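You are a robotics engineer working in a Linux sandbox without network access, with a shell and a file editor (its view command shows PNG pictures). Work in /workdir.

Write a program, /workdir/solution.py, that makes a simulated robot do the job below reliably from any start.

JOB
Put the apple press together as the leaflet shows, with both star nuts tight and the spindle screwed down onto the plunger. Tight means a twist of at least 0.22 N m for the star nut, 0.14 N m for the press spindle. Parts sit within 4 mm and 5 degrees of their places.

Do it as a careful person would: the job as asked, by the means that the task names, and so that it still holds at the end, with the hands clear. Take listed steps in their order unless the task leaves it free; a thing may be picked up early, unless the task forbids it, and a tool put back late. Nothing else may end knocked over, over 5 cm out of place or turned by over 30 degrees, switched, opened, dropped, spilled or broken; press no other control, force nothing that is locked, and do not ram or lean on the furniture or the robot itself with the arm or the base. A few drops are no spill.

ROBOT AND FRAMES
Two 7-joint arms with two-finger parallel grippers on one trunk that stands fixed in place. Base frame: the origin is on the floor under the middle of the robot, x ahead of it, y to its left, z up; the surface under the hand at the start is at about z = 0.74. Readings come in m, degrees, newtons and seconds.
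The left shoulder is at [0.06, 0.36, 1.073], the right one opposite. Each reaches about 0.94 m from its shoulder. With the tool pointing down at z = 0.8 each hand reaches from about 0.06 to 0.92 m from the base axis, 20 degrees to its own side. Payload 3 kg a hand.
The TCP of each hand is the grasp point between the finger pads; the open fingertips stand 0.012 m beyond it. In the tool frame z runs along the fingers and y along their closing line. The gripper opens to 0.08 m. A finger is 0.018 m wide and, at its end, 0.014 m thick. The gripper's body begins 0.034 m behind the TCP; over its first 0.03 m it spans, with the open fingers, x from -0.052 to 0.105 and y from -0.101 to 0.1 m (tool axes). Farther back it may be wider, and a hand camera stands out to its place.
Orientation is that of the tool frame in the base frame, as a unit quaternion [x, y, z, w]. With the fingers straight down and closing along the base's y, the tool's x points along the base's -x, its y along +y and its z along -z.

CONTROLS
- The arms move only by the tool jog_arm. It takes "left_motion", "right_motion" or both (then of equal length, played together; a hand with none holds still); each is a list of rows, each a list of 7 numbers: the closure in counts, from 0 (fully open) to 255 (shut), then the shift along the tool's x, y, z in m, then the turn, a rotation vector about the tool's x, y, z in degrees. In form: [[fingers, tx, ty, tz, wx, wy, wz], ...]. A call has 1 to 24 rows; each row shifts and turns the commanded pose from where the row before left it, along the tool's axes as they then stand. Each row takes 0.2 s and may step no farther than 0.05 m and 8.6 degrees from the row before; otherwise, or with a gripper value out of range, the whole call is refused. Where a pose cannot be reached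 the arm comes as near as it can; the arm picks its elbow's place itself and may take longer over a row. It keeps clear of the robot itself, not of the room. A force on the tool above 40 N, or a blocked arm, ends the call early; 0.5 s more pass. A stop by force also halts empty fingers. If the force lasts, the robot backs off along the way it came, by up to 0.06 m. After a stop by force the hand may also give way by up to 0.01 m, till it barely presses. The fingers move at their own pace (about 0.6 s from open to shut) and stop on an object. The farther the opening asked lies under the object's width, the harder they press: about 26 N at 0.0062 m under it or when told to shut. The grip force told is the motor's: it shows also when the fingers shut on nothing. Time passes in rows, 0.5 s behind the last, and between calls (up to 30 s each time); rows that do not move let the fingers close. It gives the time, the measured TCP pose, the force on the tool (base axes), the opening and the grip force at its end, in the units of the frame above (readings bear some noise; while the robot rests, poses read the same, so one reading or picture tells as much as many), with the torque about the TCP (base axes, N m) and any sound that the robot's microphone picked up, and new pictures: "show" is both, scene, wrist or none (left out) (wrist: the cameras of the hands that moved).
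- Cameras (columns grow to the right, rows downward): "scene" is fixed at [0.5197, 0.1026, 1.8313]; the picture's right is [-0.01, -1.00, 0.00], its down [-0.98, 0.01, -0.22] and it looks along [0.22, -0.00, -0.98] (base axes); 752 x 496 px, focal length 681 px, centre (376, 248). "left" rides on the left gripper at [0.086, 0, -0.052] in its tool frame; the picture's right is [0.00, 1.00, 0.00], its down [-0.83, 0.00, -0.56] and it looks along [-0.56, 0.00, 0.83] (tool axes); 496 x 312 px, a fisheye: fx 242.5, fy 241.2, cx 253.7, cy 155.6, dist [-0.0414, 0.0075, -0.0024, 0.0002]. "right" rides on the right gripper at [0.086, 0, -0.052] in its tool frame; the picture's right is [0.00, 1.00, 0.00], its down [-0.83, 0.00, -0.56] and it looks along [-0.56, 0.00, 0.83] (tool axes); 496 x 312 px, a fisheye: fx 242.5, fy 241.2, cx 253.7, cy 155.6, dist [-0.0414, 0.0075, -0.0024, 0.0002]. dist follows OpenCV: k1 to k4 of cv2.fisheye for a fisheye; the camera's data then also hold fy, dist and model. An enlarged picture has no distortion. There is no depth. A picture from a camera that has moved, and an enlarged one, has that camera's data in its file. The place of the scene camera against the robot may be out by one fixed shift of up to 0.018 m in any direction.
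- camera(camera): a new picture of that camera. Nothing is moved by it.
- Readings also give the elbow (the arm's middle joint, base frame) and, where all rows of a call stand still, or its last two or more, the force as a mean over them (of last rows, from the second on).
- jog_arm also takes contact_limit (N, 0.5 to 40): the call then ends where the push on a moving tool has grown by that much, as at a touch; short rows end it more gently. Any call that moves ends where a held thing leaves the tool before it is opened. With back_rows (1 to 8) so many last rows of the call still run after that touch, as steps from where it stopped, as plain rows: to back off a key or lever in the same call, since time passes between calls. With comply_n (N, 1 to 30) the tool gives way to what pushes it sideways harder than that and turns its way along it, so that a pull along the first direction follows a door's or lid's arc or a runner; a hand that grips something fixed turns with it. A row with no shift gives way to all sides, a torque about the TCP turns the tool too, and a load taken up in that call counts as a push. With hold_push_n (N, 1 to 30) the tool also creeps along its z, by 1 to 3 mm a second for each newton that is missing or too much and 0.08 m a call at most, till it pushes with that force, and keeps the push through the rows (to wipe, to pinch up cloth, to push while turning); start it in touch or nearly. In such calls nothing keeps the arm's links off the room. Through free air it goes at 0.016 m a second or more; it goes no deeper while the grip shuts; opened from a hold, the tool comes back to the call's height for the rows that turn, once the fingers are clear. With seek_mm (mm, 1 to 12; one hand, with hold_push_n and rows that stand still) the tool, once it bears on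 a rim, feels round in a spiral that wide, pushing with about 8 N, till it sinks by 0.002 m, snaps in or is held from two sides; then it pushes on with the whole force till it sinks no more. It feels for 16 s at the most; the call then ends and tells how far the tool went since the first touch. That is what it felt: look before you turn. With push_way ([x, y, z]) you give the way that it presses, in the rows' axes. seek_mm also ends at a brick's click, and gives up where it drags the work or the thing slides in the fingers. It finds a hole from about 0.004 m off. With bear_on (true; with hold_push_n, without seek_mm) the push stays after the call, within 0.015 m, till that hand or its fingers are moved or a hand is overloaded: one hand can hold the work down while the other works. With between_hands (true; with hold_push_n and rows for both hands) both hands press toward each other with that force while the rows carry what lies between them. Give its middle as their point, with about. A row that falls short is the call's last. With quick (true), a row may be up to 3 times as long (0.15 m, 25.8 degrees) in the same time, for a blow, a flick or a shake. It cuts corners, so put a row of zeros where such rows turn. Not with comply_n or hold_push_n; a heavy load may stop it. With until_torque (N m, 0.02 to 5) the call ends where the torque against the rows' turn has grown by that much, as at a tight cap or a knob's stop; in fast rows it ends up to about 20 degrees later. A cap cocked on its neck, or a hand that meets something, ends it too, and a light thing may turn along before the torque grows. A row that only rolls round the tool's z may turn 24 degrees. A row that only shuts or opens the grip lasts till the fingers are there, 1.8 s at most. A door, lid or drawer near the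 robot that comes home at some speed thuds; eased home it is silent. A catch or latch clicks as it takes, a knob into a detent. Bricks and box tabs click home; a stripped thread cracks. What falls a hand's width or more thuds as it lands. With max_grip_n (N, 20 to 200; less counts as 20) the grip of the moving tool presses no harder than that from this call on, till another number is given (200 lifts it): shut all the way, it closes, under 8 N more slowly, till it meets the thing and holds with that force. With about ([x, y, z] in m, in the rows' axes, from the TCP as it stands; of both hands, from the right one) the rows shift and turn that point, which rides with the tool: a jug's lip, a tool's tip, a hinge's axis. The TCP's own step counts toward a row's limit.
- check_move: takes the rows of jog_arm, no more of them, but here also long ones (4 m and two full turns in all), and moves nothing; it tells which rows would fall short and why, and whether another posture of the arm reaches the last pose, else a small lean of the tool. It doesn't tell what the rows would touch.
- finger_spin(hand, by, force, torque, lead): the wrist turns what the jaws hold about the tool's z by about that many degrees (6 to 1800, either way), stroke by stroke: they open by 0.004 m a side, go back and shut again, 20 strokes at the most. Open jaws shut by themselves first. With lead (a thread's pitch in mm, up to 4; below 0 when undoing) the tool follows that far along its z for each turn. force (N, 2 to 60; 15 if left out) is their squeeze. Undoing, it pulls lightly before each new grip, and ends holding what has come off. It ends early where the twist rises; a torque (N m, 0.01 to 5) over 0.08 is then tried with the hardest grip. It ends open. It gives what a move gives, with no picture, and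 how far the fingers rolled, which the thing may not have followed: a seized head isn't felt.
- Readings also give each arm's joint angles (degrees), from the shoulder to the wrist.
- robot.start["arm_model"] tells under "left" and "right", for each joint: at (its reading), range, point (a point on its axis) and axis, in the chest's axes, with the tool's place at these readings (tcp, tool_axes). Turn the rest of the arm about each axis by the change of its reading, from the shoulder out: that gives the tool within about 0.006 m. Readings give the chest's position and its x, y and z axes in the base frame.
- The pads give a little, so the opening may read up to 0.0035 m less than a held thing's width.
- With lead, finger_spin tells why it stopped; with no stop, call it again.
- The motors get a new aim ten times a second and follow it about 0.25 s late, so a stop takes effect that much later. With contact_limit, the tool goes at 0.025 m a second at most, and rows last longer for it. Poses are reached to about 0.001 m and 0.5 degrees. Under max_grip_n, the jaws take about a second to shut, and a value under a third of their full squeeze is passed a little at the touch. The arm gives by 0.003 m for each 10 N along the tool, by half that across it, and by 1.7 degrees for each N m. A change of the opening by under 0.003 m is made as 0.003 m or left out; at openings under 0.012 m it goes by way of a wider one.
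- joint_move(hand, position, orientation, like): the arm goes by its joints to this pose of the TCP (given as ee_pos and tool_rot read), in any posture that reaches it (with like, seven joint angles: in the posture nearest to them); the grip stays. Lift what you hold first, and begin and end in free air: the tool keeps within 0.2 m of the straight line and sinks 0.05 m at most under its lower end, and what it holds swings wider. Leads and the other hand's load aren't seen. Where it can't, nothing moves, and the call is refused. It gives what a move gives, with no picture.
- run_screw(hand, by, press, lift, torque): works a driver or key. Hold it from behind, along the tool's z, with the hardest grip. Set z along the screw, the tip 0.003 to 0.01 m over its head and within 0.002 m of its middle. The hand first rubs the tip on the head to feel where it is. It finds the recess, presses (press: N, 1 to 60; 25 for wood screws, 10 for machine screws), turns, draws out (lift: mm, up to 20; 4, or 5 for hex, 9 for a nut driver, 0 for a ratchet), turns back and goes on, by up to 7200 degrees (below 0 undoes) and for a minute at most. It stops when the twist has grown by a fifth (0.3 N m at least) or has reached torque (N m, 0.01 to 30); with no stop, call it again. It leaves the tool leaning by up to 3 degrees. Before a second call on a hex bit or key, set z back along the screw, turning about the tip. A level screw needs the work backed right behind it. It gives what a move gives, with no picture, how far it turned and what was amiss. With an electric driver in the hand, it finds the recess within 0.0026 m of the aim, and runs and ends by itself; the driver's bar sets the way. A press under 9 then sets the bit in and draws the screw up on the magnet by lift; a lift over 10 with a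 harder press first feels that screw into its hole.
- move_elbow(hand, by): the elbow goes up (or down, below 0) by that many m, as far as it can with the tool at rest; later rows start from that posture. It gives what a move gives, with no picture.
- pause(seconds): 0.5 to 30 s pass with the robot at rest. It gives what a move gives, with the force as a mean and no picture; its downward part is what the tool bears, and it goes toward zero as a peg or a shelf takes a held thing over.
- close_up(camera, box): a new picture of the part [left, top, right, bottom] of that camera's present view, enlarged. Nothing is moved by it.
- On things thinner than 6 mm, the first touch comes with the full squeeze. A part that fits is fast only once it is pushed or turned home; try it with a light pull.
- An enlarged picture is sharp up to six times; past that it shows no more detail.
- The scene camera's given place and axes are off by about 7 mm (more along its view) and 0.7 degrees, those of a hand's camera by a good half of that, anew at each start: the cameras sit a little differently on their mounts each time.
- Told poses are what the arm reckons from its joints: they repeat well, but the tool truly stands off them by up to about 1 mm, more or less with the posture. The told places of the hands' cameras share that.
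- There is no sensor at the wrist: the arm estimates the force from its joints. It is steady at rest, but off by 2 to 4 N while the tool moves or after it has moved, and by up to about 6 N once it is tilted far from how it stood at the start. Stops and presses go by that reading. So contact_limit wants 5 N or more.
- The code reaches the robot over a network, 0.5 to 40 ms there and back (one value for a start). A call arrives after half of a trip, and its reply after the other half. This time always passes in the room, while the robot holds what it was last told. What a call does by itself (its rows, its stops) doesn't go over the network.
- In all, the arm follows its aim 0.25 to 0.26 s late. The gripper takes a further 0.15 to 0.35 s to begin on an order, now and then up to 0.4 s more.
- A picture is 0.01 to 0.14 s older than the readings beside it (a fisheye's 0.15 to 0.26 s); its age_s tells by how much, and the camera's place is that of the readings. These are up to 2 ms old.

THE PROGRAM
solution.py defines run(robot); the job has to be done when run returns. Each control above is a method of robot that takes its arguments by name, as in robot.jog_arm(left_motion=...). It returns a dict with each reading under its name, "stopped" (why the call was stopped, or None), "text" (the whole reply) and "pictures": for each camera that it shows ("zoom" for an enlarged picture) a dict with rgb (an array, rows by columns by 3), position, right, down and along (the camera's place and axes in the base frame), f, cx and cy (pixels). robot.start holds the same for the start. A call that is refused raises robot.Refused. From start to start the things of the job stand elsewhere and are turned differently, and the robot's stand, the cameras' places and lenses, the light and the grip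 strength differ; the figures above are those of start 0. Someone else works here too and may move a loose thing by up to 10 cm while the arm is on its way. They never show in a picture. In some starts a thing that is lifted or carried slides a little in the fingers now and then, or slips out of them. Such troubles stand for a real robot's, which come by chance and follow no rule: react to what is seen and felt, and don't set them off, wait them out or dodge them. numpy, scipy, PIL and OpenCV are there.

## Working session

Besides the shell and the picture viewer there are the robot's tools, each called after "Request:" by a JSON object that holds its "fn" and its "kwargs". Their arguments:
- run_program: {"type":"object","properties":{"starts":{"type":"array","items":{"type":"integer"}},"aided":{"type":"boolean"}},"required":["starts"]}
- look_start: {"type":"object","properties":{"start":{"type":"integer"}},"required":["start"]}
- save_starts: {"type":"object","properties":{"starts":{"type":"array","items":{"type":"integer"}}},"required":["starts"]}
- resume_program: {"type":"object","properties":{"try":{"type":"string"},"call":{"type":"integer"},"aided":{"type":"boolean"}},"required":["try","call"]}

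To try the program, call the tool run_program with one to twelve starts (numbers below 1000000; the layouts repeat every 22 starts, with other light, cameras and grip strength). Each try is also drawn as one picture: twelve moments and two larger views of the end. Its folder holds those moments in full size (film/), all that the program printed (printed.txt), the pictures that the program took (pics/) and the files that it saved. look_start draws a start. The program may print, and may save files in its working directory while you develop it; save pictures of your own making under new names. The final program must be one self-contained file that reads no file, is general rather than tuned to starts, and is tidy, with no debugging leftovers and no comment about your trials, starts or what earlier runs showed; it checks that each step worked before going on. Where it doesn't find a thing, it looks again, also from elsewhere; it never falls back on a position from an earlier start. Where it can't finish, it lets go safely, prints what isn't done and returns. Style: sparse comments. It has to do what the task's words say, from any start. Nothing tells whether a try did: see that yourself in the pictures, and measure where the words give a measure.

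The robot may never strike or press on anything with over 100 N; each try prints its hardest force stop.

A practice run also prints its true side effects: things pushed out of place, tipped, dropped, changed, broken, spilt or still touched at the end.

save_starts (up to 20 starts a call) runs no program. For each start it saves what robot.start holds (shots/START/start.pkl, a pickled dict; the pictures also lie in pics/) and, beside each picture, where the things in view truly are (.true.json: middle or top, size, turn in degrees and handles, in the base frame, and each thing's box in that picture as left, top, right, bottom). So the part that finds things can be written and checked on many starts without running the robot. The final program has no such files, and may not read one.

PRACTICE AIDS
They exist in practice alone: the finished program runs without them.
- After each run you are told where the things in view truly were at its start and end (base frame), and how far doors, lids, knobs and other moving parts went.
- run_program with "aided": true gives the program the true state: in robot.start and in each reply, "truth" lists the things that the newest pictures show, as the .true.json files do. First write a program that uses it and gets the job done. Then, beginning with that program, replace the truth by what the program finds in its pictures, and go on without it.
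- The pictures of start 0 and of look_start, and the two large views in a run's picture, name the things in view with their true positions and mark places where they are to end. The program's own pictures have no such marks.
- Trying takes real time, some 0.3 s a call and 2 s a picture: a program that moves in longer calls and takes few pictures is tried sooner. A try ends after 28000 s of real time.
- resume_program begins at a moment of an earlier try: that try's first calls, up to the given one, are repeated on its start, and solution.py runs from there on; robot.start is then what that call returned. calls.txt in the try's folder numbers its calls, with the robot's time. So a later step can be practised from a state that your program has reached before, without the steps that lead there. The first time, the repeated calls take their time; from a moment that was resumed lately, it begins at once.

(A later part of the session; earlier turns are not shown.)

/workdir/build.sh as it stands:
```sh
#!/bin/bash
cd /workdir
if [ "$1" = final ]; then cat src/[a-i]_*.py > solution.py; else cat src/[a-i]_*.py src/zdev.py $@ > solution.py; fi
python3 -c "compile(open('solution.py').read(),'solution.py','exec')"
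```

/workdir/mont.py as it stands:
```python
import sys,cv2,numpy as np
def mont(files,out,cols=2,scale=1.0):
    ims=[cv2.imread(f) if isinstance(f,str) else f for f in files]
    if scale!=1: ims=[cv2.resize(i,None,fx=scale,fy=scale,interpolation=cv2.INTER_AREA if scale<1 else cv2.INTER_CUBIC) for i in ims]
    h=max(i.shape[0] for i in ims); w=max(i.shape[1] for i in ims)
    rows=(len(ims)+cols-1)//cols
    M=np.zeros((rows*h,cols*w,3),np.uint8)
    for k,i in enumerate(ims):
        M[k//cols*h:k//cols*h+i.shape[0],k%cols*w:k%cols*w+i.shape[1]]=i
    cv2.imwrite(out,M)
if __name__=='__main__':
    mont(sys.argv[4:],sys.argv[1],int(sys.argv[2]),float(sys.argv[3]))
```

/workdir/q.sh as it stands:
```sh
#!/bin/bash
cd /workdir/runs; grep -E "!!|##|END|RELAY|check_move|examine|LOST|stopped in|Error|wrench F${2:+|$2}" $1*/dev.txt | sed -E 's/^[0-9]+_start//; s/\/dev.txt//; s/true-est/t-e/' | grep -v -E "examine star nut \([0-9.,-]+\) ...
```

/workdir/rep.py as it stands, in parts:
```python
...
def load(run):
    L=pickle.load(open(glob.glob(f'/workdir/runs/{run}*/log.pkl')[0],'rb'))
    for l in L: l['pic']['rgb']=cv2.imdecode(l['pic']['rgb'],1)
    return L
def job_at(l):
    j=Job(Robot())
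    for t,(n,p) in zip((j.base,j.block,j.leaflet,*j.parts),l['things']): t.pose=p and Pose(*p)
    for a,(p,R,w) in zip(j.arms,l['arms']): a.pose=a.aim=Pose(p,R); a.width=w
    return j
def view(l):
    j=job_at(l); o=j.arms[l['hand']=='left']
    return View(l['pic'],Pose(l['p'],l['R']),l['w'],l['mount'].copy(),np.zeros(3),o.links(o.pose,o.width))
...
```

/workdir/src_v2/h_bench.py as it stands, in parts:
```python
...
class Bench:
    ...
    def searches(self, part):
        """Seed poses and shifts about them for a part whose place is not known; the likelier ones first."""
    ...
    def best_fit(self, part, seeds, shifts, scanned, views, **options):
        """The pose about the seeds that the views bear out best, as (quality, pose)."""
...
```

```bash
cd /workdir && cat > t43.py <<'E'
# where the base and the rods' parts truly are at each view from the beam on (aided runs)
import pickle,sys,glob,numpy as np
for f in sorted(glob.glob(f'runs/{sys.argv[1]}*/log.pkl')):
    L=pickle.load(open(f,'rb')); print(f); last=None; known={}
    for i,l in enumerate(L):
        for t in l['truth']:
            c=t['centre']
            if t['name']=='apple press base': known['base']=(round(c[0]*1000),round(c[1]*1000),t['yaw'])
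            if t['name']=='cross beam' and abs(c[2]-0.905)<0.001: known['beam']=(round(c[0]*1000),round(c[1]*1000),t['yaw'])
            if t['name']=='star nut' and 0.92<c[2]<0.935: known['nutL' if c[1]>0.11 else 'nutR']=(round(c[0]*1000),round(c[1]*1000))
        s=str(known)
        if s!=last: print('   ',i,l['tag'],l['hand'],'y%.0f'%(l['p'][1]*1000),s)
        last=s
E
python3 t43.py 044 | cut -c1-170 | head -70
```

```text
runs/044_start48/log.pkl
    0 calibrate left y360 {}
    2 calibrate left y111 {'base': (770, 110, -90.0)}
    88 insert left y108 {'base': (770, 110, -90.0), 'beam': (769, 109, -90.0)}
    101 insert left y212 {'base': (770, 110, -90.0), 'beam': (769, 109, -90.0), 'nutL': (770, 213)}
    121 insert right y0 {'base': (770, 110, -90.0), 'beam': (769, 109, -90.0), 'nutL': (770, 213), 'nutR': (770, 7)}
    127 follow_thread left y6 {'base': (769, 110, -90.0), 'beam': (768, 109, -90.0), 'nutL': (770, 213), 'nutR': (769, 7)}
runs/044_start55/log.pkl
    0 calibrate left y360 {}
    2 calibrate left y111 {'base': (770, 110, -90.0)}
    86 insert left y108 {'base': (770, 110, -90.0), 'beam': (769, 109, -90.0)}
    99 insert left y216 {'base': (770, 110, -90.0), 'beam': (769, 109, -90.0), 'nutL': (770, 213)}
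    119 insert right y1 {'base': (770, 110, -90.0), 'beam': (769, 109, -90.0), 'nutL': (770, 213), 'nutR': (770, 7)}
    127 follow_thread left y8 {'base': (769, 110, -90.0), 'beam': (768, 109, -90.0), 'nutL': (769, 213), 'nutR': (769, 7)}
    129 follow_thread left y6 {'base': (769, 110, -90.0), 'beam': (768, 109, -90.0), 'nutL': (769, 213), 'nutR': (768, 7)}
runs/044_start56/log.pkl
    0 calibrate left y360 {}
    2 calibrate left y113 {'base': (770, 110, -90.0)}
    93 insert left y108 {'base': (770, 110, -90.0), 'beam': (770, 109, -90.0)}
    106 insert left y214 {'base': (770, 110, -90.0), 'beam': (770, 109, -90.0), 'nutL': (770, 213)}
    112 follow_thread left y214 {'base': (770, 110, -90.0), 'beam': (771, 109, -90.0), 'nutL': (770, 213)}
    126 insert right y0 {'base': (770, 110, -90.0), 'beam': (771, 109, -90.0), 'nutL': (770, 213), 'nutR': (770, 7)}
    131 follow_thread left y7 {'base': (770, 110, -90.0), 'beam': (770, 109, -90.0), 'nutL': (770, 213), 'nutR': (770, 7)}
runs/044_start57/log.pkl
    0 calibrate left y360 {}
    2 calibrate left y108 {'base': (770, 110, -90.0)}
    86 insert left y109 {'base': (770, 110, -90.0), 'beam': (770, 109, -90.0)}
    99 insert left y213 {'base': (770, 110, -90.0), 'beam': (770, 109, -90.0), 'nutL': (770, 213)}
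    103 follow_thread left y214 {'base': (770, 110, -90.0), 'beam': (769, 109, -90.0), 'nutL': (770, 213)}
    105 follow_thread left y214 {'base': (770, 110, -90.0), 'beam': (769, 109, -90.0), 'nutL': (769, 213)}
    107 follow_thread left y213 {'base': (770, 110, -90.0), 'beam': (769, 110, -90.0), 'nutL': (769, 213)}
    109 follow_thread left y213 {'base': (769, 110, -90.0), 'beam': (769, 110, -89.0), 'nutL': (769, 213)}
    119 insert right y1 {'base': (769, 110, -90.0), 'beam': (769, 109, -90.0), 'nutL': (769, 213), 'nutR': (770, 7)}
runs/044_start58/log.pkl
    0 calibrate left y360 {}
    2 calibrate left y109 {'base': (770, 110, -90.0)}
    87 insert left y108 {'base': (770, 110, -90.0), 'beam': (770, 110, -90.0)}
    100 insert left y212 {'base': (770, 110, -90.0), 'beam': (770, 110, -90.0), 'nutL': (770, 213)}
    106 follow_thread left y214 {'base': (770, 110, -90.0), 'beam': (770, 110, -90.0), 'nutL': (769, 213)}
    109 follow_thread left y212 {'base': (770, 110, -90.0), 'beam': (769, 110, -90.0), 'nutL': (769, 213)}
    110 follow_thread left y213 {'base': (769, 110, -90.0), 'beam': (769, 110, -90.0), 'nutL': (769, 213)}
    120 insert right y0 {'base': (769, 110, -90.0), 'beam': (769, 110, -90.0), 'nutL': (769, 213), 'nutR': (770, 7)}
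    126 follow_thread left y7 {'base': (768, 110, -90.0), 'beam': (768, 109, -90.0), 'nutL': (769, 213), 'nutR': (768, 7)}
runs/044_start59/log.pkl
    0 calibrate left y359 {}
    2 calibrate left y109 {'base': (770, 110, -90.0)}
    93 insert left y118 {'base': (770, 110, -90.0), 'beam': (769, 109, -90.0)}
    106 insert left y215 {'base': (770, 110, -90.0), 'beam': (769, 109, -90.0), 'nutL': (770, 213)}
    111 follow_thread left y213 {'base': (770, 110, -90.0), 'beam': (769, 109, -90.0), 'nutL': (769, 213)}
    126 insert right y0 {'base': (769, 110, -90.0), 'beam': (769, 109, -90.0), 'nutL': (769, 213), 'nutR': (770, 7)}
    135 follow_thread left y8 {'base': (769, 110, -90.0), 'beam': (769, 109, -90.0), 'nutL': (769, 213), 'nutR': (769, 7)}
runs/044_start60/log.pkl
    0 calibrate left y360 {}
    2 calibrate left y110 {'base': (770, 110, -90.0)}
    94 insert left y108 {'base': (770, 110, -90.0), 'beam': (770, 109, -90.0)}
    107 insert left y215 {'base': (770, 110, -90.0), 'beam': (770, 109, -90.0), 'nutL': (770, 213)}
    127 insert right y-2 {'base': (770, 110, -90.0), 'beam': (770, 109, -90.0), 'nutL': (770, 213), 'nutR': (770, 7)}
    137 follow_thread left y7 {'base': (770, 110, -90.0), 'beam': (770, 109, -90.0), 'nutL': (770, 213), 'nutR': (769, 7)}
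runs/044_start61/log.pkl
    0 calibrate left y360 {}
    2 calibrate left y110 {'base': (770, 110, -90.0)}
    86 insert left y107 {'base': (770, 110, -90.0), 'beam': (770, 109, -90.0)}
    99 insert left y215 {'base': (770, 110, -90.0), 'beam': (770, 109, -90.0), 'nutL': (770, 213)}
    119 insert right y0 {'base': (770, 110, -90.0), 'beam': (769, 109, -90.0), 'nutL': (770, 213), 'nutR': (770, 7)}
```

```bash
cd /workdir && ./build.sh
```

```text
(no output)
```

Request:
{"fn": "run_program", "kwargs": {"starts": [129,133,134,135,136,137,138,139,140,141,142,143]}}

```text
start 129: the program ran to its end; ended at 1380 s after 678 calls; force stops 0; side effects: none; picture: runs/050_start129/film.png
truly, at the start (base frame, m): juice dish middle [0.625, 0.365, 0.755], turned -94.0 degrees; slatted cage middle [0.827, 0.472, 0.782], turned -90.0 degrees; press plunger middle [0.838, 0.34, 0.798], turned -92.0 degrees; spacer tube middle [0.896, -0.148, 0.851], turned -125.0 degrees; spacer tube middle [0.858, -0.201, 0.851], turned -125.0 degrees; cross beam middle [0.622, -0.165, 0.755], turned -91.0 degrees; star nut middle [0.711, -0.145, 0.751], turned -69.0 degrees; star nut middle [0.697, -0.228, 0.751], turned -92.0 degrees; press spindle middle [0.809, -0.271, 0.792], turned -125.0 degrees; apple press base middle [0.77, 0.11, 0.832], turned -90.0 degrees
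truly, at the end (base frame, m): juice dish middle [0.77, 0.11, 0.772], turned -151.0 degrees; slatted cage middle [0.77, 0.11, 0.803], turned -112.0 degrees; press plunger middle [0.77, 0.111, 0.824], turned -91.0 degrees; spacer tube middle [0.77, 0.007, 0.823], turned -105.0 degrees; spacer tube middle [0.77, 0.213, 0.823], turned -68.0 degrees; cross beam middle [0.769, 0.11, 0.905], turned -90.0 degrees; star nut middle [0.77, 0.213, 0.923], turned -76.0 degrees; star nut middle [0.77, 0.007, 0.923], turned -90.0 degrees; press spindle middle [0.769, 0.11, 0.93], turned -105.0 degrees

start 133: the program ran to its end; ended at 1393 s after 703 calls; force stops 0; side effects: none; picture: runs/050_start133/film.png
truly, at the start (base frame, m): juice dish middle [0.618, 0.375, 0.755], turned -88.0 degrees; slatted cage middle [0.732, 0.541, 0.782], turned -98.0 degrees; press plunger middle [0.806, 0.402, 0.798], turned -84.0 degrees; spacer tube middle [0.881, -0.116, 0.851], turned -104.0 degrees; spacer tube middle [0.865, -0.179, 0.851], turned -104.0 degrees; cross beam middle [0.609, -0.123, 0.755], turned -113.0 degrees; star nut middle [0.712, -0.129, 0.751], turned -100.0 degrees; star nut middle [0.745, -0.236, 0.751], turned -57.0 degrees; press spindle middle [0.844, -0.262, 0.792], turned -104.0 degrees; apple press base middle [0.77, 0.11, 0.832], turned -90.0 degrees
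truly, at the end (base frame, m): juice dish middle [0.771, 0.11, 0.772], turned -146.0 degrees; slatted cage middle [0.77, 0.11, 0.803], turned -70.0 degrees; press plunger middle [0.769, 0.11, 0.824], turned -70.0 degrees; spacer tube middle [0.77, 0.008, 0.823], turned -88.0 degrees; spacer tube middle [0.769, 0.214, 0.823], turned -90.0 degrees; cross beam middle [0.769, 0.109, 0.905], turned -90.0 degrees; star nut middle [0.77, 0.213, 0.923], turned -120.0 degrees; star nut middle [0.77, 0.007, 0.923], turned -62.0 degrees; press spindle middle [0.769, 0.109, 0.93], turned -94.0 degrees

start 134: the program ran to its end; ended at 1542 s after 799 calls; force stops 0; side effects: none; picture: runs/050_start134/film.png
truly, at the start (base frame, m): juice dish middle [0.678, 0.337, 0.755], turned -89.0 degrees; slatted cage middle [0.779, 0.521, 0.782], turned -69.0 degrees; press plunger middle [0.841, 0.362, 0.798], turned -70.0 degrees; spacer tube middle [0.91, -0.096, 0.851], turned -111.0 degrees; spacer tube middle [0.887, -0.156, 0.851], turned -111.0 degrees; cross beam middle [0.62, -0.11, 0.755], turned -91.0 degrees; star nut middle [0.775, -0.155, 0.751], turned -91.0 degrees; star nut middle [0.689, -0.144, 0.751], turned -56.0 degrees; press spindle middle [0.856, -0.236, 0.792], turned -111.0 degrees; apple press base middle [0.77, 0.11, 0.832], turned -90.0 degrees
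truly, at the end (base frame, m): juice dish middle [0.771, 0.11, 0.772], turned -133.0 degrees; slatted cage middle [0.771, 0.11, 0.803], turned -102.0 degrees; press plunger middle [0.77, 0.11, 0.824], turned -55.0 degrees; spacer tube middle [0.77, 0.007, 0.823], turned -105.0 degrees; spacer tube middle [0.77, 0.213, 0.823], turned -90.0 degrees; cross beam middle [0.77, 0.109, 0.905], turned -90.0 degrees; star nut middle [0.769, 0.213, 0.923], turned -63.0 degrees; star nut middle [0.77, 0.007, 0.923], turned -52.0 degrees; press spindle middle [0.77, 0.109, 0.93], turned -92.0 degrees
trouble: the star nut slipped out of the left hand

start 135: the program ran to its end; ended at 1371 s after 696 calls; force stops 0; side effects: none; picture: runs/050_start135/film.png
truly, at the start (base frame, m): juice dish middle [0.623, 0.341, 0.755], turned -94.0 degrees; slatted cage middle [0.839, 0.506, 0.782], turned -88.0 degrees; press plunger middle [0.787, 0.341, 0.798], turned -105.0 degrees; spacer tube middle [0.813, -0.123, 0.851], turned -94.0 degrees; spacer tube middle [0.809, -0.188, 0.851], turned -94.0 degrees; cross beam middle [0.627, -0.103, 0.755], turned -91.0 degrees; star nut middle [0.709, -0.089, 0.751], turned -75.0 degrees; star nut middle [0.695, -0.175, 0.751], turned -93.0 degrees; press spindle middle [0.804, -0.273, 0.792], turned -94.0 degrees; apple press base middle [0.77, 0.11, 0.832], turned -90.0 degrees; peg block middle [0.808, -0.198, 0.78], turned -94.0 degrees
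truly, at the end (base frame, m): juice dish middle [0.77, 0.11, 0.772], turned -140.0 degrees; slatted cage middle [0.77, 0.11, 0.803], turned -32.0 degrees; press plunger middle [0.769, 0.11, 0.824], turned -90.0 degrees; spacer tube middle [0.77, 0.213, 0.823], turned -52.0 degrees; spacer tube middle [0.77, 0.007, 0.823], turned -89.0 degrees; cross beam middle [0.769, 0.109, 0.905], turned -90.0 degrees; star nut middle [0.77, 0.213, 0.923], turned -119.0 degrees; star nut middle [0.77, 0.007, 0.923], turned -103.0 degrees; press spindle middle [0.769, 0.109, 0.93], turned -94.0 degrees
trouble: the cage is not where it was

start 136: the program ran to its end; ended at 1343 s after 649 calls; force stops 0; side effects: none; picture: runs/050_start136/film.png
truly, at the start (base frame, m): juice dish middle [0.64, 0.338, 0.755], turned -87.0 degrees; slatted cage middle [0.816, 0.489, 0.782], turned -121.0 degrees; press plunger middle [0.827, 0.315, 0.798], turned -89.0 degrees; spacer tube middle [0.793, -0.113, 0.851], turned -69.0 degrees; spacer tube middle [0.817, -0.173, 0.851], turned -69.0 degrees; cross beam middle [0.596, -0.08, 0.755], turned -77.0 degrees; star nut middle [0.699, -0.071, 0.751], turned -66.0 degrees; star nut middle [0.686, -0.171, 0.751], turned -88.0 degrees; press spindle middle [0.848, -0.252, 0.792], turned -69.0 degrees; peg block middle [0.821, -0.183, 0.78], turned -69.0 degrees; apple press base middle [0.77, 0.11, 0.832], turned -90.0 degrees
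truly, at the end (base frame, m): juice dish middle [0.769, 0.11, 0.772], turned -129.0 degrees; slatted cage middle [0.768, 0.11, 0.803], turned -139.0 degrees; press plunger middle [0.768, 0.109, 0.824], turned -59.0 degrees; spacer tube middle [0.769, 0.213, 0.823], turned -15.0 degrees; spacer tube middle [0.768, 0.007, 0.823], turned -60.0 degrees; cross beam middle [0.768, 0.109, 0.905], turned -90.0 degrees; star nut middle [0.769, 0.213, 0.923], turned -167.0 degrees; star nut middle [0.768, 0.007, 0.923], turned -94.0 degrees; press spindle middle [0.768, 0.109, 0.93], turned -32.0 degrees

start 137: the program ran to its end; ended at 1368 s after 679 calls; force stops 0; side effects: none; picture: runs/050_start137/film.png
truly, at the start (base frame, m): juice dish middle [0.659, 0.337, 0.755], turned -85.0 degrees; slatted cage middle [0.788, 0.511, 0.782], turned -80.0 degrees; press plunger middle [0.853, 0.326, 0.798], turned -107.0 degrees; spacer tube middle [0.804, -0.094, 0.851], turned -84.0 degrees; spacer tube middle [0.811, -0.159, 0.851], turned -84.0 degrees; cross beam middle [0.595, -0.146, 0.755], turned -74.0 degrees; star nut middle [0.699, -0.138, 0.751], turned -119.0 degrees; star nut middle [0.69, -0.204, 0.751], turned -95.0 degrees; press spindle middle [0.82, -0.243, 0.792], turned -84.0 degrees; peg block middle [0.812, -0.169, 0.78], turned -84.0 degrees; apple press base middle [0.77, 0.11, 0.832], turned -90.0 degrees
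truly, at the end (base frame, m): juice dish middle [0.771, 0.11, 0.772], turned -146.0 degrees; slatted cage middle [0.77, 0.11, 0.803], turned -102.0 degrees; press plunger middle [0.771, 0.11, 0.824], turned -107.0 degrees; spacer tube middle [0.77, 0.213, 0.823], turned -30.0 degrees; spacer tube middle [0.769, 0.008, 0.823], turned -76.0 degrees; cross beam middle [0.769, 0.11, 0.905], turned -91.0 degrees; star nut middle [0.77, 0.213, 0.923], turned -132.0 degrees; star nut middle [0.769, 0.007, 0.923], turned -102.0 degrees; press spindle middle [0.769, 0.11, 0.93], turned -81.0 degrees

start 138: the program ran to its end; ended at 1426 s after 714 calls; force stops 0; side effects: none; picture: runs/050_start138/film.png
truly, at the start (base frame, m): juice dish middle [0.66, 0.35, 0.755], turned -90.0 degrees; slatted cage middle [0.807, 0.542, 0.782], turned -63.0 degrees; press plunger middle [0.836, 0.385, 0.798], turned -81.0 degrees; spacer tube middle [0.87, -0.159, 0.851], turned -115.0 degrees; spacer tube middle [0.843, -0.218, 0.851], turned -115.0 degrees; cross beam middle [0.609, -0.125, 0.755], turned -107.0 degrees; star nut middle [0.788, -0.072, 0.751], turned -128.0 degrees; star nut middle [0.719, -0.126, 0.751], turned -97.0 degrees; press spindle middle [0.807, -0.295, 0.792], turned -115.0 degrees; peg block middle [0.839, -0.227, 0.78], turned -115.0 degrees
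truly, at the end (base frame, m): juice dish middle [0.77, 0.109, 0.772], turned -147.0 degrees; slatted cage middle [0.771, 0.11, 0.803], turned -95.0 degrees; press plunger middle [0.77, 0.111, 0.824], turned -156.0 degrees; spacer tube middle [0.768, 0.007, 0.823], turned -105.0 degrees; spacer tube middle [0.77, 0.213, 0.823], turned -118.0 degrees; cross beam middle [0.769, 0.11, 0.905], turned -90.0 degrees; star nut middle [0.769, 0.007, 0.923], turned 173.0 degrees; star nut middle [0.77, 0.213, 0.923], turned -136.0 degrees; press spindle middle [0.769, 0.11, 0.93], turned -88.0 degrees

start 139: the program ran to its end; ended at 1384 s after 691 calls; force stops 0; side effects: none; picture: runs/050_start139/film.png
truly, at the start (base frame, m): juice dish middle [0.639, 0.339, 0.755], turned -89.0 degrees; slatted cage middle [0.662, 0.52, 0.782], turned -60.0 degrees; press plunger middle [0.824, 0.354, 0.798], turned -76.0 degrees; spacer tube middle [0.884, -0.126, 0.851], turned -125.0 degrees; spacer tube middle [0.846, -0.178, 0.851], turned -125.0 degrees; cross beam middle [0.616, -0.148, 0.755], turned -84.0 degrees; star nut middle [0.691, -0.093, 0.751], turned -69.0 degrees; star nut middle [0.704, -0.166, 0.751], turned -81.0 degrees; press spindle middle [0.797, -0.248, 0.792], turned -125.0 degrees; peg block middle [0.841, -0.187, 0.78], turned -125.0 degrees; apple press base middle [0.77, 0.11, 0.832], turned -90.0 degrees
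truly, at the end (base frame, m): juice dish middle [0.769, 0.109, 0.772], turned -133.0 degrees; slatted cage middle [0.77, 0.11, 0.803], turned -87.0 degrees; press plunger middle [0.77, 0.11, 0.824], turned -61.0 degrees; spacer tube middle [0.769, 0.007, 0.823], turned -105.0 degrees; spacer tube middle [0.77, 0.213, 0.823], turned -73.0 degrees; cross beam middle [0.77, 0.109, 0.905], turned -90.0 degrees; star nut middle [0.77, 0.213, 0.923], turned -88.0 degrees; star nut middle [0.77, 0.007, 0.923], turned -71.0 degrees; press spindle middle [0.77, 0.109, 0.93], turned -109.0 degrees

start 140: the program ran to its end; ended at 1363 s after 661 calls; force stops 0; side effects: none; picture: runs/050_start140/film.png
truly, at the start (base frame, m): juice dish middle [0.629, 0.343, 0.755], turned -87.0 degrees; slatted cage middle [0.764, 0.522, 0.782], turned -81.0 degrees; press plunger middle [0.82, 0.377, 0.798], turned -91.0 degrees; spacer tube middle [0.797, -0.15, 0.851], turned -86.0 degrees; spacer tube middle [0.802, -0.214, 0.851], turned -86.0 degrees; cross beam middle [0.638, -0.209, 0.755], turned -84.0 degrees; star nut middle [0.722, -0.112, 0.751], turned -102.0 degrees; star nut middle [0.709, -0.209, 0.751], turned -82.0 degrees; press spindle middle [0.809, -0.299, 0.792], turned -86.0 degrees; peg block middle [0.803, -0.224, 0.78], turned -86.0 degrees; apple press base middle [0.77, 0.11, 0.832], turned -90.0 degrees
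truly, at the end (base frame, m): juice dish middle [0.77, 0.11, 0.772], turned -128.0 degrees; slatted cage middle [0.77, 0.11, 0.803], turned -113.0 degrees; press plunger middle [0.771, 0.11, 0.824], turned -91.0 degrees; spacer tube middle [0.77, 0.212, 0.823], turned -30.0 degrees; spacer tube middle [0.769, 0.007, 0.823], turned -88.0 degrees; cross beam middle [0.769, 0.11, 0.905], turned -90.0 degrees; star nut middle [0.769, 0.213, 0.923], turned -153.0 degrees; star nut middle [0.769, 0.007, 0.923], turned -76.0 degrees; press spindle middle [0.769, 0.11, 0.93], turned -36.0 degrees

start 141: the program ran to its end; ended at 1347 s after 669 calls; force stops 0; side effects: none; picture: runs/050_start141/film.png
truly, at the start (base frame, m): juice dish middle [0.636, 0.333, 0.755], turned -91.0 degrees; slatted cage middle [0.71, 0.534, 0.782], turned -117.0 degrees; press plunger middle [0.794, 0.366, 0.798], turned -74.0 degrees; spacer tube middle [0.822, -0.078, 0.851], turned -82.0 degrees; spacer tube middle [0.831, -0.143, 0.851], turned -82.0 degrees; cross beam middle [0.58, -0.144, 0.755], turned -99.0 degrees; star nut middle [0.672, -0.073, 0.751], turned -98.0 degrees; star nut middle [0.667, -0.243, 0.751], turned -96.0 degrees; press spindle middle [0.843, -0.227, 0.792], turned -82.0 degrees; peg block middle [0.832, -0.152, 0.78], turned -82.0 degrees; apple press base middle [0.77, 0.11, 0.832], turned -90.0 degrees
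truly, at the end (base frame, m): juice dish middle [0.77, 0.11, 0.772], turned -137.0 degrees; slatted cage middle [0.771, 0.11, 0.803], turned -139.0 degrees; press plunger middle [0.77, 0.111, 0.824], turned -89.0 degrees; spacer tube middle [0.77, 0.213, 0.823], turned -46.0 degrees; spacer tube middle [0.77, 0.008, 0.823], turned -75.0 degrees; cross beam middle [0.77, 0.109, 0.905], turned -90.0 degrees; star nut middle [0.77, 0.213, 0.923], turned 150.0 degrees; star nut middle [0.77, 0.007, 0.923], turned -122.0 degrees; press spindle middle [0.77, 0.109, 0.93], turned -90.0 degrees

start 142: the program ran to its end; ended at 1398 s after 697 calls; force stops 0; side effects: none; picture: runs/050_start142/film.png
truly, at the start (base frame, m): juice dish middle [0.63, 0.382, 0.755], turned -89.0 degrees; slatted cage middle [0.798, 0.523, 0.782], turned -108.0 degrees; press plunger middle [0.783, 0.341, 0.798], turned -111.0 degrees; spacer tube middle [0.784, -0.079, 0.851], turned -90.0 degrees; spacer tube middle [0.785, -0.144, 0.851], turned -90.0 degrees; cross beam middle [0.621, -0.215, 0.755], turned -97.0 degrees; star nut middle [0.703, -0.083, 0.751], turned -96.0 degrees; star nut middle [0.7, -0.234, 0.751], turned -96.0 degrees; press spindle middle [0.786, -0.229, 0.792], turned -90.0 degrees
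truly, at the end (base frame, m): juice dish middle [0.771, 0.11, 0.772], turned -146.0 degrees; slatted cage middle [0.769, 0.11, 0.803], turned -143.0 degrees; press plunger middle [0.769, 0.109, 0.824], turned -96.0 degrees; spacer tube middle [0.77, 0.213, 0.823], turned -30.0 degrees; spacer tube middle [0.769, 0.007, 0.823], turned -89.0 degrees; cross beam middle [0.769, 0.11, 0.905], turned -90.0 degrees; star nut middle [0.77, 0.213, 0.923], turned -132.0 degrees; star nut middle [0.77, 0.007, 0.923], turned -90.0 degrees; press spindle middle [0.769, 0.11, 0.93], turned -91.0 degrees

start 143: the program ran to its end; ended at 1515 s after 785 calls; force stops 0; side effects: none; picture: runs/050_start143/film.png
truly, at the start (base frame, m): juice dish middle [0.66, 0.345, 0.755], turned -91.0 degrees; slatted cage middle [0.685, 0.524, 0.782], turned -64.0 degrees; press plunger middle [0.807, 0.384, 0.798], turned -89.0 degrees; spacer tube middle [0.802, -0.084, 0.851], turned -86.0 degrees; spacer tube middle [0.807, -0.149, 0.851], turned -86.0 degrees; cross beam middle [0.59, -0.186, 0.755], turned -103.0 degrees; star nut middle [0.679, -0.15, 0.751], turned -129.0 degrees; star nut middle [0.688, -0.237, 0.751], turned -68.0 degrees; press spindle middle [0.813, -0.234, 0.792], turned -86.0 degrees; apple press base middle [0.77, 0.11, 0.832], turned -90.0 degrees; peg block middle [0.808, -0.159, 0.78], turned -86.0 degrees
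truly, at the end (base frame, m): juice dish middle [0.77, 0.109, 0.772], turned -128.0 degrees; slatted cage middle [0.77, 0.11, 0.803], turned -93.0 degrees; press plunger middle [0.77, 0.111, 0.824], turned -106.0 degrees; spacer tube middle [0.77, 0.213, 0.823], turned -30.0 degrees; spacer tube middle [0.769, 0.007, 0.823], turned -81.0 degrees; cross beam middle [0.769, 0.109, 0.905], turned -90.0 degrees; star nut middle [0.77, 0.213, 0.923], turned -138.0 degrees; star nut middle [0.769, 0.007, 0.923], turned -78.0 degrees; press spindle middle [0.769, 0.109, 0.93], turned -73.0 degrees
trouble: the juice dish slipped out of the left hand
trouble: the star nut slipped out of the left hand
trouble: the spindle slipped out of the right hand
```

```bash
cd /workdir && ./q.sh 050; grep -h "off aim" runs/050*/dev.txt | grep -v wrench | cut -c1-160 | head -20
```

```text
129: 915 END undone [] calls 678 views 144 robot time 1379.8
133: 147    check_move: watch left hand would fall short: row 5, 6 (row 5: the arm would meet the other arm; short by 0.016 m and 4.0 degrees; another posture of the arm reaches the last pos
133: 238 refresh spacer tube LOST q0.04 [0s c198 v41]
133: 247 examine spacer tube None  [8s c208 v43]
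133: 260 examine spacer tube None  [9s c218 v45]
133: 279 examine spacer tube (971.9,428.4,758.3) lean75.0  [9s c226 v47]
133: 321 refresh spacer tube LOST q0.36 [0s c282 v58]
133: 332 examine spacer tube (879.5,-115.2,784.6) lean0.1  [10s c292 v60]
133: 976 END undone [] calls 703 views 151 robot time 1393.0
134: 399    call 436 jog_arm ['stopped in row 6 (left hand): the held thing left the tool; the commanded pose is now the measured one']
134: 399 !! travel: the star nut slipped out of the left hand q [] call 436 view 96
134: 413 examine star nut (638.2,-103.2,761.7) lean179.5  [7s c457 v102]
134: 632 choose star nut left grasp20 cost 2.19 pick(636.2,-103.6,756.9) lean43@12 camdir12 place(633.1,-48.7,762.4) lean30@0 camdir180 RELAY lean107  [15s c585 v126]
134: 663 examine star nut (621.7,-48.9,756.3) lean90.1  [7s c630 v135]
134: 982 END undone [] calls 799 views 167 robot time 1541.6
135: 177 !! spot_check: the cage is not where it was q [0.18] call 147 view 31
135: 192 examine cage (770.7,566.6,740.1) lean0.1  [8s c170 v37]
135: 913 END undone [] calls 696 views 151 robot time 1370.7
136: 891 END undone [] calls 649 views 143 robot time 1342.8
137: 899 END undone [] calls 679 views 146 robot time 1368.0
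138: 146 examine star nut None  [12s c85 v19]
138: 178 examine star nut (718.8,-126.0,740.0) lean0.0  [8s c127 v33]
138: 941 END undone [] calls 714 views 158 robot time 1426.2
139: 917 END undone [] calls 691 views 147 robot time 1383.8
140: 898 END undone [] calls 661 views 143 robot time 1362.7
141: 903 END undone [] calls 669 views 143 robot time 1347.1
142: 918 END undone [] calls 697 views 145 robot time 1398.0
143: 152    call 99 jog_arm ['stopped in row 5 (left hand): the held thing left the tool; the commanded pose is now the measured one']
143: 152 !! pick: the juice dish slipped out of the left hand q [0.81, 0.83] call 99 view 21
143: 167 examine juice dish (657.7,350.1,740.2) lean0.1  [5s c122 v27]
143: 429    call 477 jog_arm ['stopped in row 4 (left hand): the held thing left the tool; the commanded pose is now the measured one']
143: 429 !! travel: the star nut slipped out of the left hand q [] call 477 view 104
143: 447 examine star nut (676.9,-148.8,740.0) lean0.1  [9s c499 v110]
143: 780    call 685 jog_arm ['stopped in row 9 (right hand): the held thing left the tool; the commanded pose is now the measured one']
143: 780 !! pick: the spindle slipped out of the right hand q [0.76, 0.78] call 686 view 148
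143: 807 examine spindle (814.4,-236.7,744.1) lean8.9  [20s c707 v154]
143: 966 END undone [] calls 785 views 168 robot time 1515.0
 208    off aim lower left 0.8,0.0,4.9 [ 0.3 -0.   0.2] n 2 c 177 [10.2, 49.7, 15.8, 83.0, -16.7, 49.0, -28.3] []
 210    off aim insert left 0.7,0.0,5.0 [ 0.2 -0.1  0.2] n 1 c 178 [10.2, 49.5, 15.7, 83.2, -16.7, 48.8, -28.2] []
```

```bash
cd /workdir && sed -n 1,200p runs/050_start133/dev.txt | grep -E "tube|block|leaflet|survey" | head -50 | cut -c1-170; echo; grep -E "nut|survey" runs/050_start138/dev.txt | head -24 | cut -c1-170
```

```text
  58 find_leaflet 1003.5,499.9,871.4 q0.81,0.81,0.81,0.81,0.81 [13s c65 v15]
  99 best_fit peg block seeds 2520 -> 0.66 (861.5,-189.1,780.2) lean0  [41s c65 v15]
  99 find peg block (861.6,-189.1,740.2) lean0.0  [41s c65 v15]
 127 best_fit spacer tube seeds 4 -> 0.51 (862.8,-179.0,851.5) lean0  [0s c65 v15]
 127 find spacer tube (863.2,-179.0,785.0) lean0.4  [0s c65 v15]
 127 best_fit spacer tube seeds 4 -> 0.47 (879.9,-115.9,851.5) lean0  [0s c65 v15]
 128 best_fit spacer tube seeds 84 -> 0.56 (732.4,490.6,806.5) lean1  [1s c65 v15]
 128 find spacer tube (732.6,490.0,740.0) lean0.5  [2s c65 v15]
 238 refresh spacer tube LOST q0.04 [0s c198 v41]
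 238 best_fit spacer tube seeds 4 -> 0.51 (880.7,-115.9,850.2) lean1  [1s c198 v41]
 244 best_fit spacer tube seeds 1 -> 0.48 (879.1,-115.3,851.2) lean0  [0s c208 v43]
 245 best_fit spacer tube seeds 45 -> 0.24 (889.9,-104.8,876.2) lean90  [1s c208 v43]
 247 best_fit spacer tube seeds 325 -> 0.49 (878.8,-115.3,851.1) lean0  [2s c208 v43]
 247 examine spacer tube None  [8s c208 v43]
 247 best_fit spacer tube seeds 2 -> 0.00  [0s c208 v43]
 249 best_fit spacer tube seeds 414 -> 0.44 (779.8,509.1,751.4) lean90  [3s c208 v43]
 251 best_fit spacer tube seeds 276 -> 0.47 (799.1,452.3,866.6) lean87  [2s c208 v43]
 252 best_fit spacer tube seeds 84 -> 0.52 (813.4,794.8,805.1) lean3  [1s c208 v43]
 259 best_fit spacer tube seeds 1 -> 0.00  [1s c218 v45]
 259 best_fit spacer tube seeds 45 -> 0.00  [0s c218 v45]
 260 best_fit spacer tube seeds 325 -> 0.31 (816.6,818.0,780.4) lean61  [2s c218 v45]
 260 examine spacer tube None  [9s c218 v45]
 271 best_fit spacer tube seeds 3780 -> 0.54 (945.4,344.2,753.2) lean90  [10s c218 v45]
 277 best_fit spacer tube seeds 1 -> 0.00  [1s c226 v47]
 277 best_fit spacer tube seeds 45 -> 0.54 (962.7,355.0,759.3) lean92  [0s c226 v47]
 279 best_fit spacer tube seeds 325 -> 0.61 (951.6,367.5,775.5) lean75  [2s c226 v47]
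 279 examine spacer tube (971.9,428.4,758.3) lean75.0  [9s c226 v47]
 279 find spacer tube (971.9,428.4,758.3) lean75.0  [42s c226 v47]
 321 refresh spacer tube LOST q0.36 [0s c282 v58]
 322 best_fit spacer tube seeds 4 -> 0.56 (880.6,-116.0,850.6) lean0  [1s c282 v58]
 327 best_fit spacer tube seeds 1 -> 0.48 (879.5,-115.1,851.1) lean0  [1s c292 v60]
 328 best_fit spacer tube seeds 45 -> 0.25 (896.4,-107.4,874.7) lean91  [1s c292 v60]
 332 best_fit spacer tube seeds 325 -> 0.49 (879.0,-115.0,851.1) lean0  [4s c292 v60]
 332 examine spacer tube (879.5,-115.2,784.6) lean0.1  [10s c292 v60]
 332 find spacer tube (879.5,-115.2,784.6) lean0.1  [11s c292 v60]
 339 choose spacer tube right grasp2 cost 1.43 pick(862.6,-179.0,886.0) lean45@31 camdir-149 place(769.3,212.8,894.3) lean45@45 camdir-135  [7s c300 v60]
 342 spot_check spacer tube (864.1,-177.9,784.6) lean0.2 off 1.6 q0.52 [1s c304 v61]
 344 spot_check spacer tube (865.5,-176.9,784.9) lean0.6 off 1.3 q0.60 [1s c308 v62]
 348 measure spacer tube (866.0,-177.0,834.8) lean0.7 slid 2.0 shifts 0.0,0.0,0.0 q0.44,0.23,0.27,0.30,0.32,0.25,0.30 [0s c314 v63]
 359 measure spacer tube (769.2,210.3,952.9) lean0.9 slid 2.7 shifts 0.5,-1.2,-0.8 -0.7,0.5,-0.6 q0.62 [0s c325 v66]
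 368 inspect spacer tube (768.5,213.7,756.7) lean0.2 off -0.6,0.9,-0.6 q0.64 [0s c337 v69]
 368 install spacer tube  [54s c337 v69]
 376 choose spacer tube right grasp4 cost 0.87 pick(879.5,-115.0,888.6) lean33@15 camdir-165 place(769.2,7.8,897.3) lean33@30 camdir-150  [3s c350 v73]
 378 spot_check spacer tube (878.7,-115.6,784.7) lean0.4 off 0.8 q0.57 [1s c354 v74]
 380 spot_check spacer tube (879.3,-115.2,784.6) lean0.2 off 0.9 q0.53 [1s c358 v75]
 384 measure spacer tube (880.5,-115.3,835.9) lean0.2 slid 1.4 shifts 0.0,0.0,0.0 q0.64 [0s c364 v76]
 395 measure spacer tube (768.9,8.1,950.7) lean0.3 slid 1.7 shifts -0.2,-0.5,-0.1 -0.7,0.9,-1.3 q0.47,0.47,0.46,0.31,0.24,0.23,0.26 [2s c374 v79]
 409 inspect spacer tube (769.6,8.7,756.6) lean0.2 off 0.6,0.9,-0.7 q0.65 [0s c391 v82]
 409 install spacer tube  [42s c391 v82]

 114 best_fit star nut seeds 252 -> 0.64 (787.8,-72.4,750.7) lean0  [2s c65 v15]
 130 best_fit star nut seeds 3 -> 0.63 (787.9,-72.0,751.1) lean0  [5s c75 v17]
 132 best_fit star nut seeds 60 -> 0.22 (787.7,-70.4,753.7) lean90  [2s c75 v17]
 132 best_fit star nut seeds 3 -> 0.46 (787.2,-72.6,757.1) lean180  [0s c75 v17]
 132 examine star nut (787.9,-72.0,740.0) lean0.1  [18s c75 v17]
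 132 find star nut (787.9,-72.0,740.0) lean0.1  [20s c75 v17]
 133 best_fit star nut seeds 252 -> 0.43 (984.0,312.0,750.8) lean0  [1s c75 v17]
 141 best_fit star nut seeds 3 -> 0.00  [0s c85 v19]
 145 best_fit star nut seeds 60 -> 0.07 (990.7,323.6,762.3) lean90  [4s c85 v19]
 145 best_fit star nut seeds 3 -> 0.00  [0s c85 v19]
 146 best_fit star nut seeds 396 -> 0.06 (982.1,320.1,763.0) lean54  [1s c85 v19]
 146 examine star nut None  [12s c85 v19]
 146 find star nut None  [13s c85 v19]
 157 best_fit star nut seeds 252 -> 0.29 (595.0,-534.5,750.6) lean0  [4s c97 v23]
 157 find star nut None  [4s c97 v23]
 163 best_fit star nut seeds 252 -> 0.29 (595.0,-534.5,750.6) lean0  [1s c107 v27]
 163 find star nut None  [1s c107 v27]
 170 best_fit star nut seeds 252 -> 0.64 (719.0,-126.0,750.1) lean0  [2s c117 v31]
 178 best_fit star nut seeds 3 -> 0.63 (718.8,-126.0,750.8) lean0  [1s c127 v33]
 178 best_fit star nut seeds 60 -> 0.22 (716.6,-124.1,754.1) lean90  [0s c127 v33]
 178 best_fit star nut seeds 3 -> 0.41 (718.9,-125.9,754.4) lean180  [0s c127 v33]
 178 examine star nut (718.8,-126.0,740.0) lean0.0  [8s c127 v33]
 178 find star nut (718.8,-126.0,740.0) lean0.0  [10s c127 v33]
 441 choose star nut left grasp2 cost 0.43 pick(718.8,-126.0,756.0) lean15@-8 camdir172 place(770.0,212.5,936.8) lean15@-15 camdir165  [5s c471 v107]
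```

```bash
cd /workdir && export OMP_NUM_THREADS=1; grep -h "best_fit spacer tube seeds 4 " runs/04[0349]*/dev.txt runs/050*/dev.txt runs/03[18]*/dev.txt | awk '{print $8}' | sort | uniq -c | tr '\n' ';'; echo; python3 rep.py 050_start133 12 13 15 42 43 47
```

```text
      1 0.47;      1 0.48;      2 0.51;      1 0.53;      1 0.55;      2 0.56;      2 0.57;      1 0.58;      6 0.59;      4 0.60;      7 0.61;     10 0.62;     18 0.63;     10 0.64;     12 0.65;     15 0.66;      7 0.67;      6 0.68;      4 0.69;      3 0.70;      1 0.71;      1 0.75;
```

View /workdir/v/a.png

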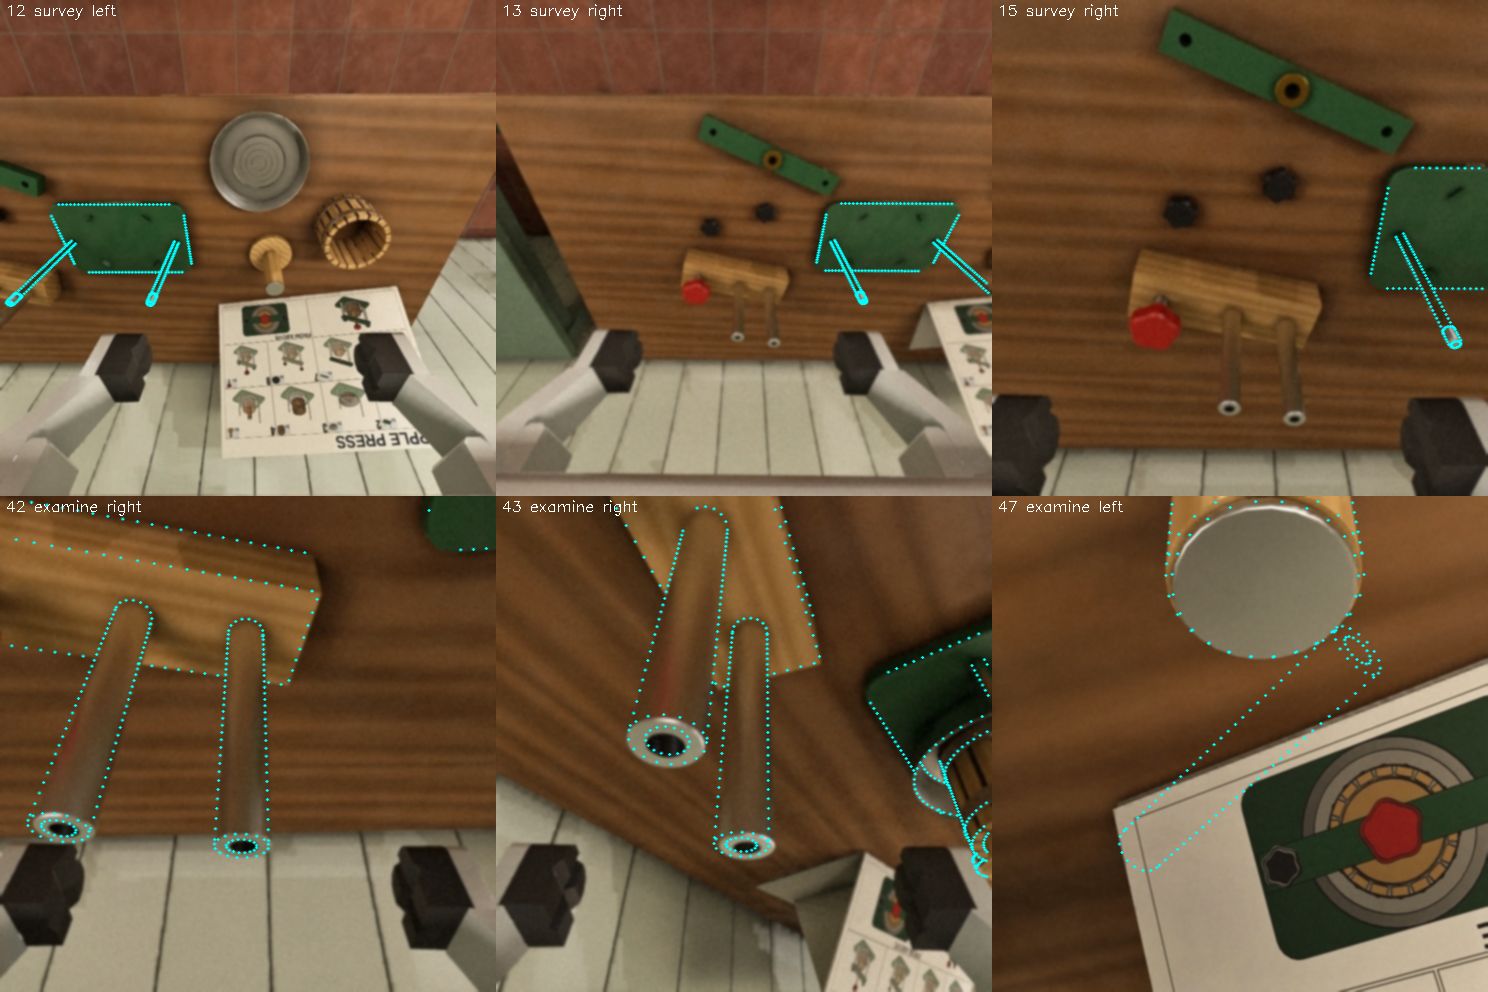

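```bash
cd /workdir && cat > t44.py <<'E'
# scores of tubes on pegs, true and empty, in the first station's views of every survey
from rep import *
for run in sys.argv[1:]:
    L=load(run); out=[]
    for i in range(len(L)-4):
        if [l['tag'] for l in L[i:i+4]]==['survey']*4 and L[i-1]['tag']!='survey' and i>14:
            j=job_at(L[i]); vs=[view(l) for l in L[i:i+4]]
            if not j.block.pose or not all(t.pose for t in j.tubes): continue
            on=[t for t in j.tubes if abs(t.pose.p[2]-0.785)<0.003]
            p=j.tubes[0] if not on else [t for t in j.tubes if t not in on][0] if len(on)==1 else None
            if not p: continue
            p.pose=None
            seeds,shifts=next(j.searches(p))
            q,pose=j.best_fit(p,seeds,shifts,vs[:2],vs)
            out.append('%d:%.2f'%(len(on),q))
    print(run,' '.join(out),flush=True)
E
export OMP_NUM_THREADS=1; ls runs | grep -E "^(049|050)" | xargs -P 2 -n 4 python3 t44.py
```

```text
049_start125 1:0.15 0:0.16 0:0.15 0:0.15 0:0.16 0:0.17 0:0.17
049_start121 1:0.12 0:0.13 0:0.11 0:0.11 0:0.11 0:0.15
049_start126 1:0.15 0:0.13 0:0.14 0:0.13 0:0.14
049_start122 1:0.11 0:0.11 0:0.10 0:0.11 0:0.10 0:0.10
049_start123 1:0.13 0:0.12 0:0.11 0:0.13 0:0.14
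049_start127 1:0.13 0:0.16 0:0.12 0:0.14 0:0.12 0:0.12 0:0.15 0:0.12
049_start128 1:0.13 0:0.11 0:0.12 0:0.11 0:0.12 0:0.13
049_start124 1:0.14 0:0.15 0:0.12 0:0.14 0:0.14 0:0.13
049_start129 
050_start129 1:0.16 0:0.14 0:0.17 0:0.16 0:0.14
049_start130 1:0.11 0:0.14 0:0.14 0:0.11 0:0.15
049_start131 1:0.11 0:0.12 0:0.14 0:0.16 0:0.13
050_start133 1:0.50 1:0.51 1:0.46 1:0.07 0:0.11 0:0.10 0:0.10 0:0.10
049_start132 1:0.17 0:0.18 0:0.20 0:0.18 0:0.20
050_start134 1:0.12 0:0.17 0:0.14 0:0.16 0:0.15 0:0.15 0:0.15
050_start136 1:0.22 0:0.13 0:0.15 0:0.14 0:0.13
050_start135 1:0.16 0:0.17 0:0.16 0:0.16 0:0.17
050_start137 1:0.15 0:0.16 0:0.13 0:0.14 0:0.14
050_start140 1:0.08 0:0.13 0:0.08 0:0.12 0:0.10
050_start138 1:0.15 0:0.15 0:0.15 0:0.15 0:0.13
050_start141 1:0.16 0:0.16 0:0.17 0:0.14 0:0.16
050_start139 1:0.16 0:0.17 0:0.17 0:0.16 0:0.17
050_start142 1:0.15 0:0.12 0:0.13 0:0.12 0:0.15
050_start143 1:0.11 0:0.11 0:0.13 0:0.14 0:0.11 0:0.13 0:0.17
```

```bash
cd /workdir && python3 - <<'E'
import glob,re,collections,numpy as np
D=collections.defaultdict(list)
for f in sorted(glob.glob('runs/0[45][03469]_*/dev.txt')+glob.glob('runs/047*/dev.txt')):
    for l in open(f):
        if ' choose ' in l: break
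        m=re.search(r'best_fit (.*) seeds (\d+) -> ([\d.]+) .*v15\]',l)
        if m: D[m[1]].append(float(m[3]))
        m=re.search(r'(calibrate) .* q([\d.]+) L',l)
        if m: D[m[1]].append(float(m[2]))
        m=re.search(r'(find_leaflet) .* q([\d.,]+) ',l)
        if m: D[m[1]].append(max(map(float,m[2].split(','))))
for k,v in D.items(): v=np.sort(v); print(k,len(v),v[:8],np.median(v),v[-1])
Q=collections.defaultdict(list)
for f in sorted(glob.glob('runs/04[349]_*/dev.txt')+glob.glob('runs/050*/dev.txt')):
    for l in open(f):
        m=re.search(r'(spot_check|inspect|follow_thread|measure) ([a-z ]+) \(.* q([\d.,]+) \[',l)
        if m: Q[m[1],m[2]].append(max(map(float,m[3].split(','))))
for k,v in sorted(Q.items()): v=np.sort(v); print(k,len(v),v[:6],np.median(v))
E
```

```text
calibrate 64 [0.7  0.7  0.71 0.71 0.71 0.71 0.71 0.71] 0.74 0.78
find_leaflet 64 [0.72 0.72 0.74 0.75 0.75 0.76 0.76 0.76] 0.81 0.92
peg block 64 [0.56 0.6  0.63 0.64 0.64 0.64 0.64 0.65] 0.685 0.76
cross beam 64 [0.74 0.76 0.78 0.78 0.78 0.79 0.79 0.8 ] 0.83 0.87
juice dish 64 [0.52 0.52 0.53 0.54 0.54 0.55 0.56 0.56] 0.61 0.76
cage 64 [0.67 0.68 0.68 0.69 0.7  0.7  0.7  0.71] 0.75 0.79
spindle 64 [0.6  0.61 0.61 0.62 0.62 0.63 0.63 0.64] 0.72 0.78
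plunger 64 [0.65 0.66 0.66 0.66 0.66 0.66 0.67 0.67] 0.7 0.79
spacer tube 129 [0.47 0.48 0.51 0.53 0.55 0.56 0.56 0.57] 0.64 0.75
star nut 64 [0.53 0.54 0.55 0.56 0.57 0.57 0.58 0.58] 0.615 0.67
('follow_thread', 'spindle') 171 [0.58 0.59 0.59 0.59 0.6  0.6 ] 0.71
('follow_thread', 'star nut') 433 [0.47 0.5  0.51 0.51 0.51 0.52] 0.65
('inspect', 'cage') 39 [0.64 0.66 0.66 0.67 0.67 0.67] 0.7
('inspect', 'cross beam') 39 [0.71 0.73 0.74 0.74 0.74 0.74] 0.78
('inspect', 'juice dish') 40 [0.68 0.69 0.69 0.71 0.71 0.71] 0.73
('inspect', 'plunger') 39 [0.57 0.59 0.6  0.61 0.61 0.61] 0.65
('inspect', 'spacer tube') 78 [0.49 0.53 0.54 0.55 0.55 0.56] 0.63
('inspect', 'spindle') 39 [0.5  0.51 0.6  0.6  0.61 0.62] 0.66
('inspect', 'star nut') 78 [0.53 0.58 0.58 0.59 0.59 0.59] 0.655
('measure', 'cage') 80 [0.58 0.58 0.59 0.59 0.6  0.61] 0.695
('measure', 'cross beam') 82 [0.71 0.72 0.75 0.76 0.76 0.78] 0.84
('measure', 'juice dish') 82 [0.67 0.68 0.68 0.69 0.69 0.69] 0.76
('measure', 'plunger') 79 [0.54 0.55 0.55 0.56 0.56 0.56] 0.69
('measure', 'spacer tube') 164 [0.44 0.47 0.51 0.51 0.52 0.52] 0.65
('measure', 'spindle') 80 [0.47 0.49 0.49 0.5  0.5  0.5 ] 0.58
('measure', 'star nut') 169 [0.44 0.45 0.45 0.48 0.48 0.48] 0.59
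('spot_check', 'cage') 82 [0.65 0.65 0.65 0.65 0.65 0.66] 0.76
('spot_check', 'cross beam') 82 [0.72 0.75 0.76 0.76 0.78 0.79] 0.875
('spot_check', 'juice dish') 88 [0.65 0.66 0.67 0.69 0.69 0.7 ] 0.78
('spot_check', 'plunger') 80 [0.71 0.72 0.73 0.74 0.75 0.75] 0.82
('spot_check', 'spacer tube') 158 [0.41 0.43 0.48 0.48 0.51 0.51] 0.61
('spot_check', 'spindle') 164 [0.46 0.52 0.54 0.55 0.59 0.59] 0.71
('spot_check', 'star nut') 330 [0.46 0.47 0.5  0.5  0.5  0.5 ] 0.66
```

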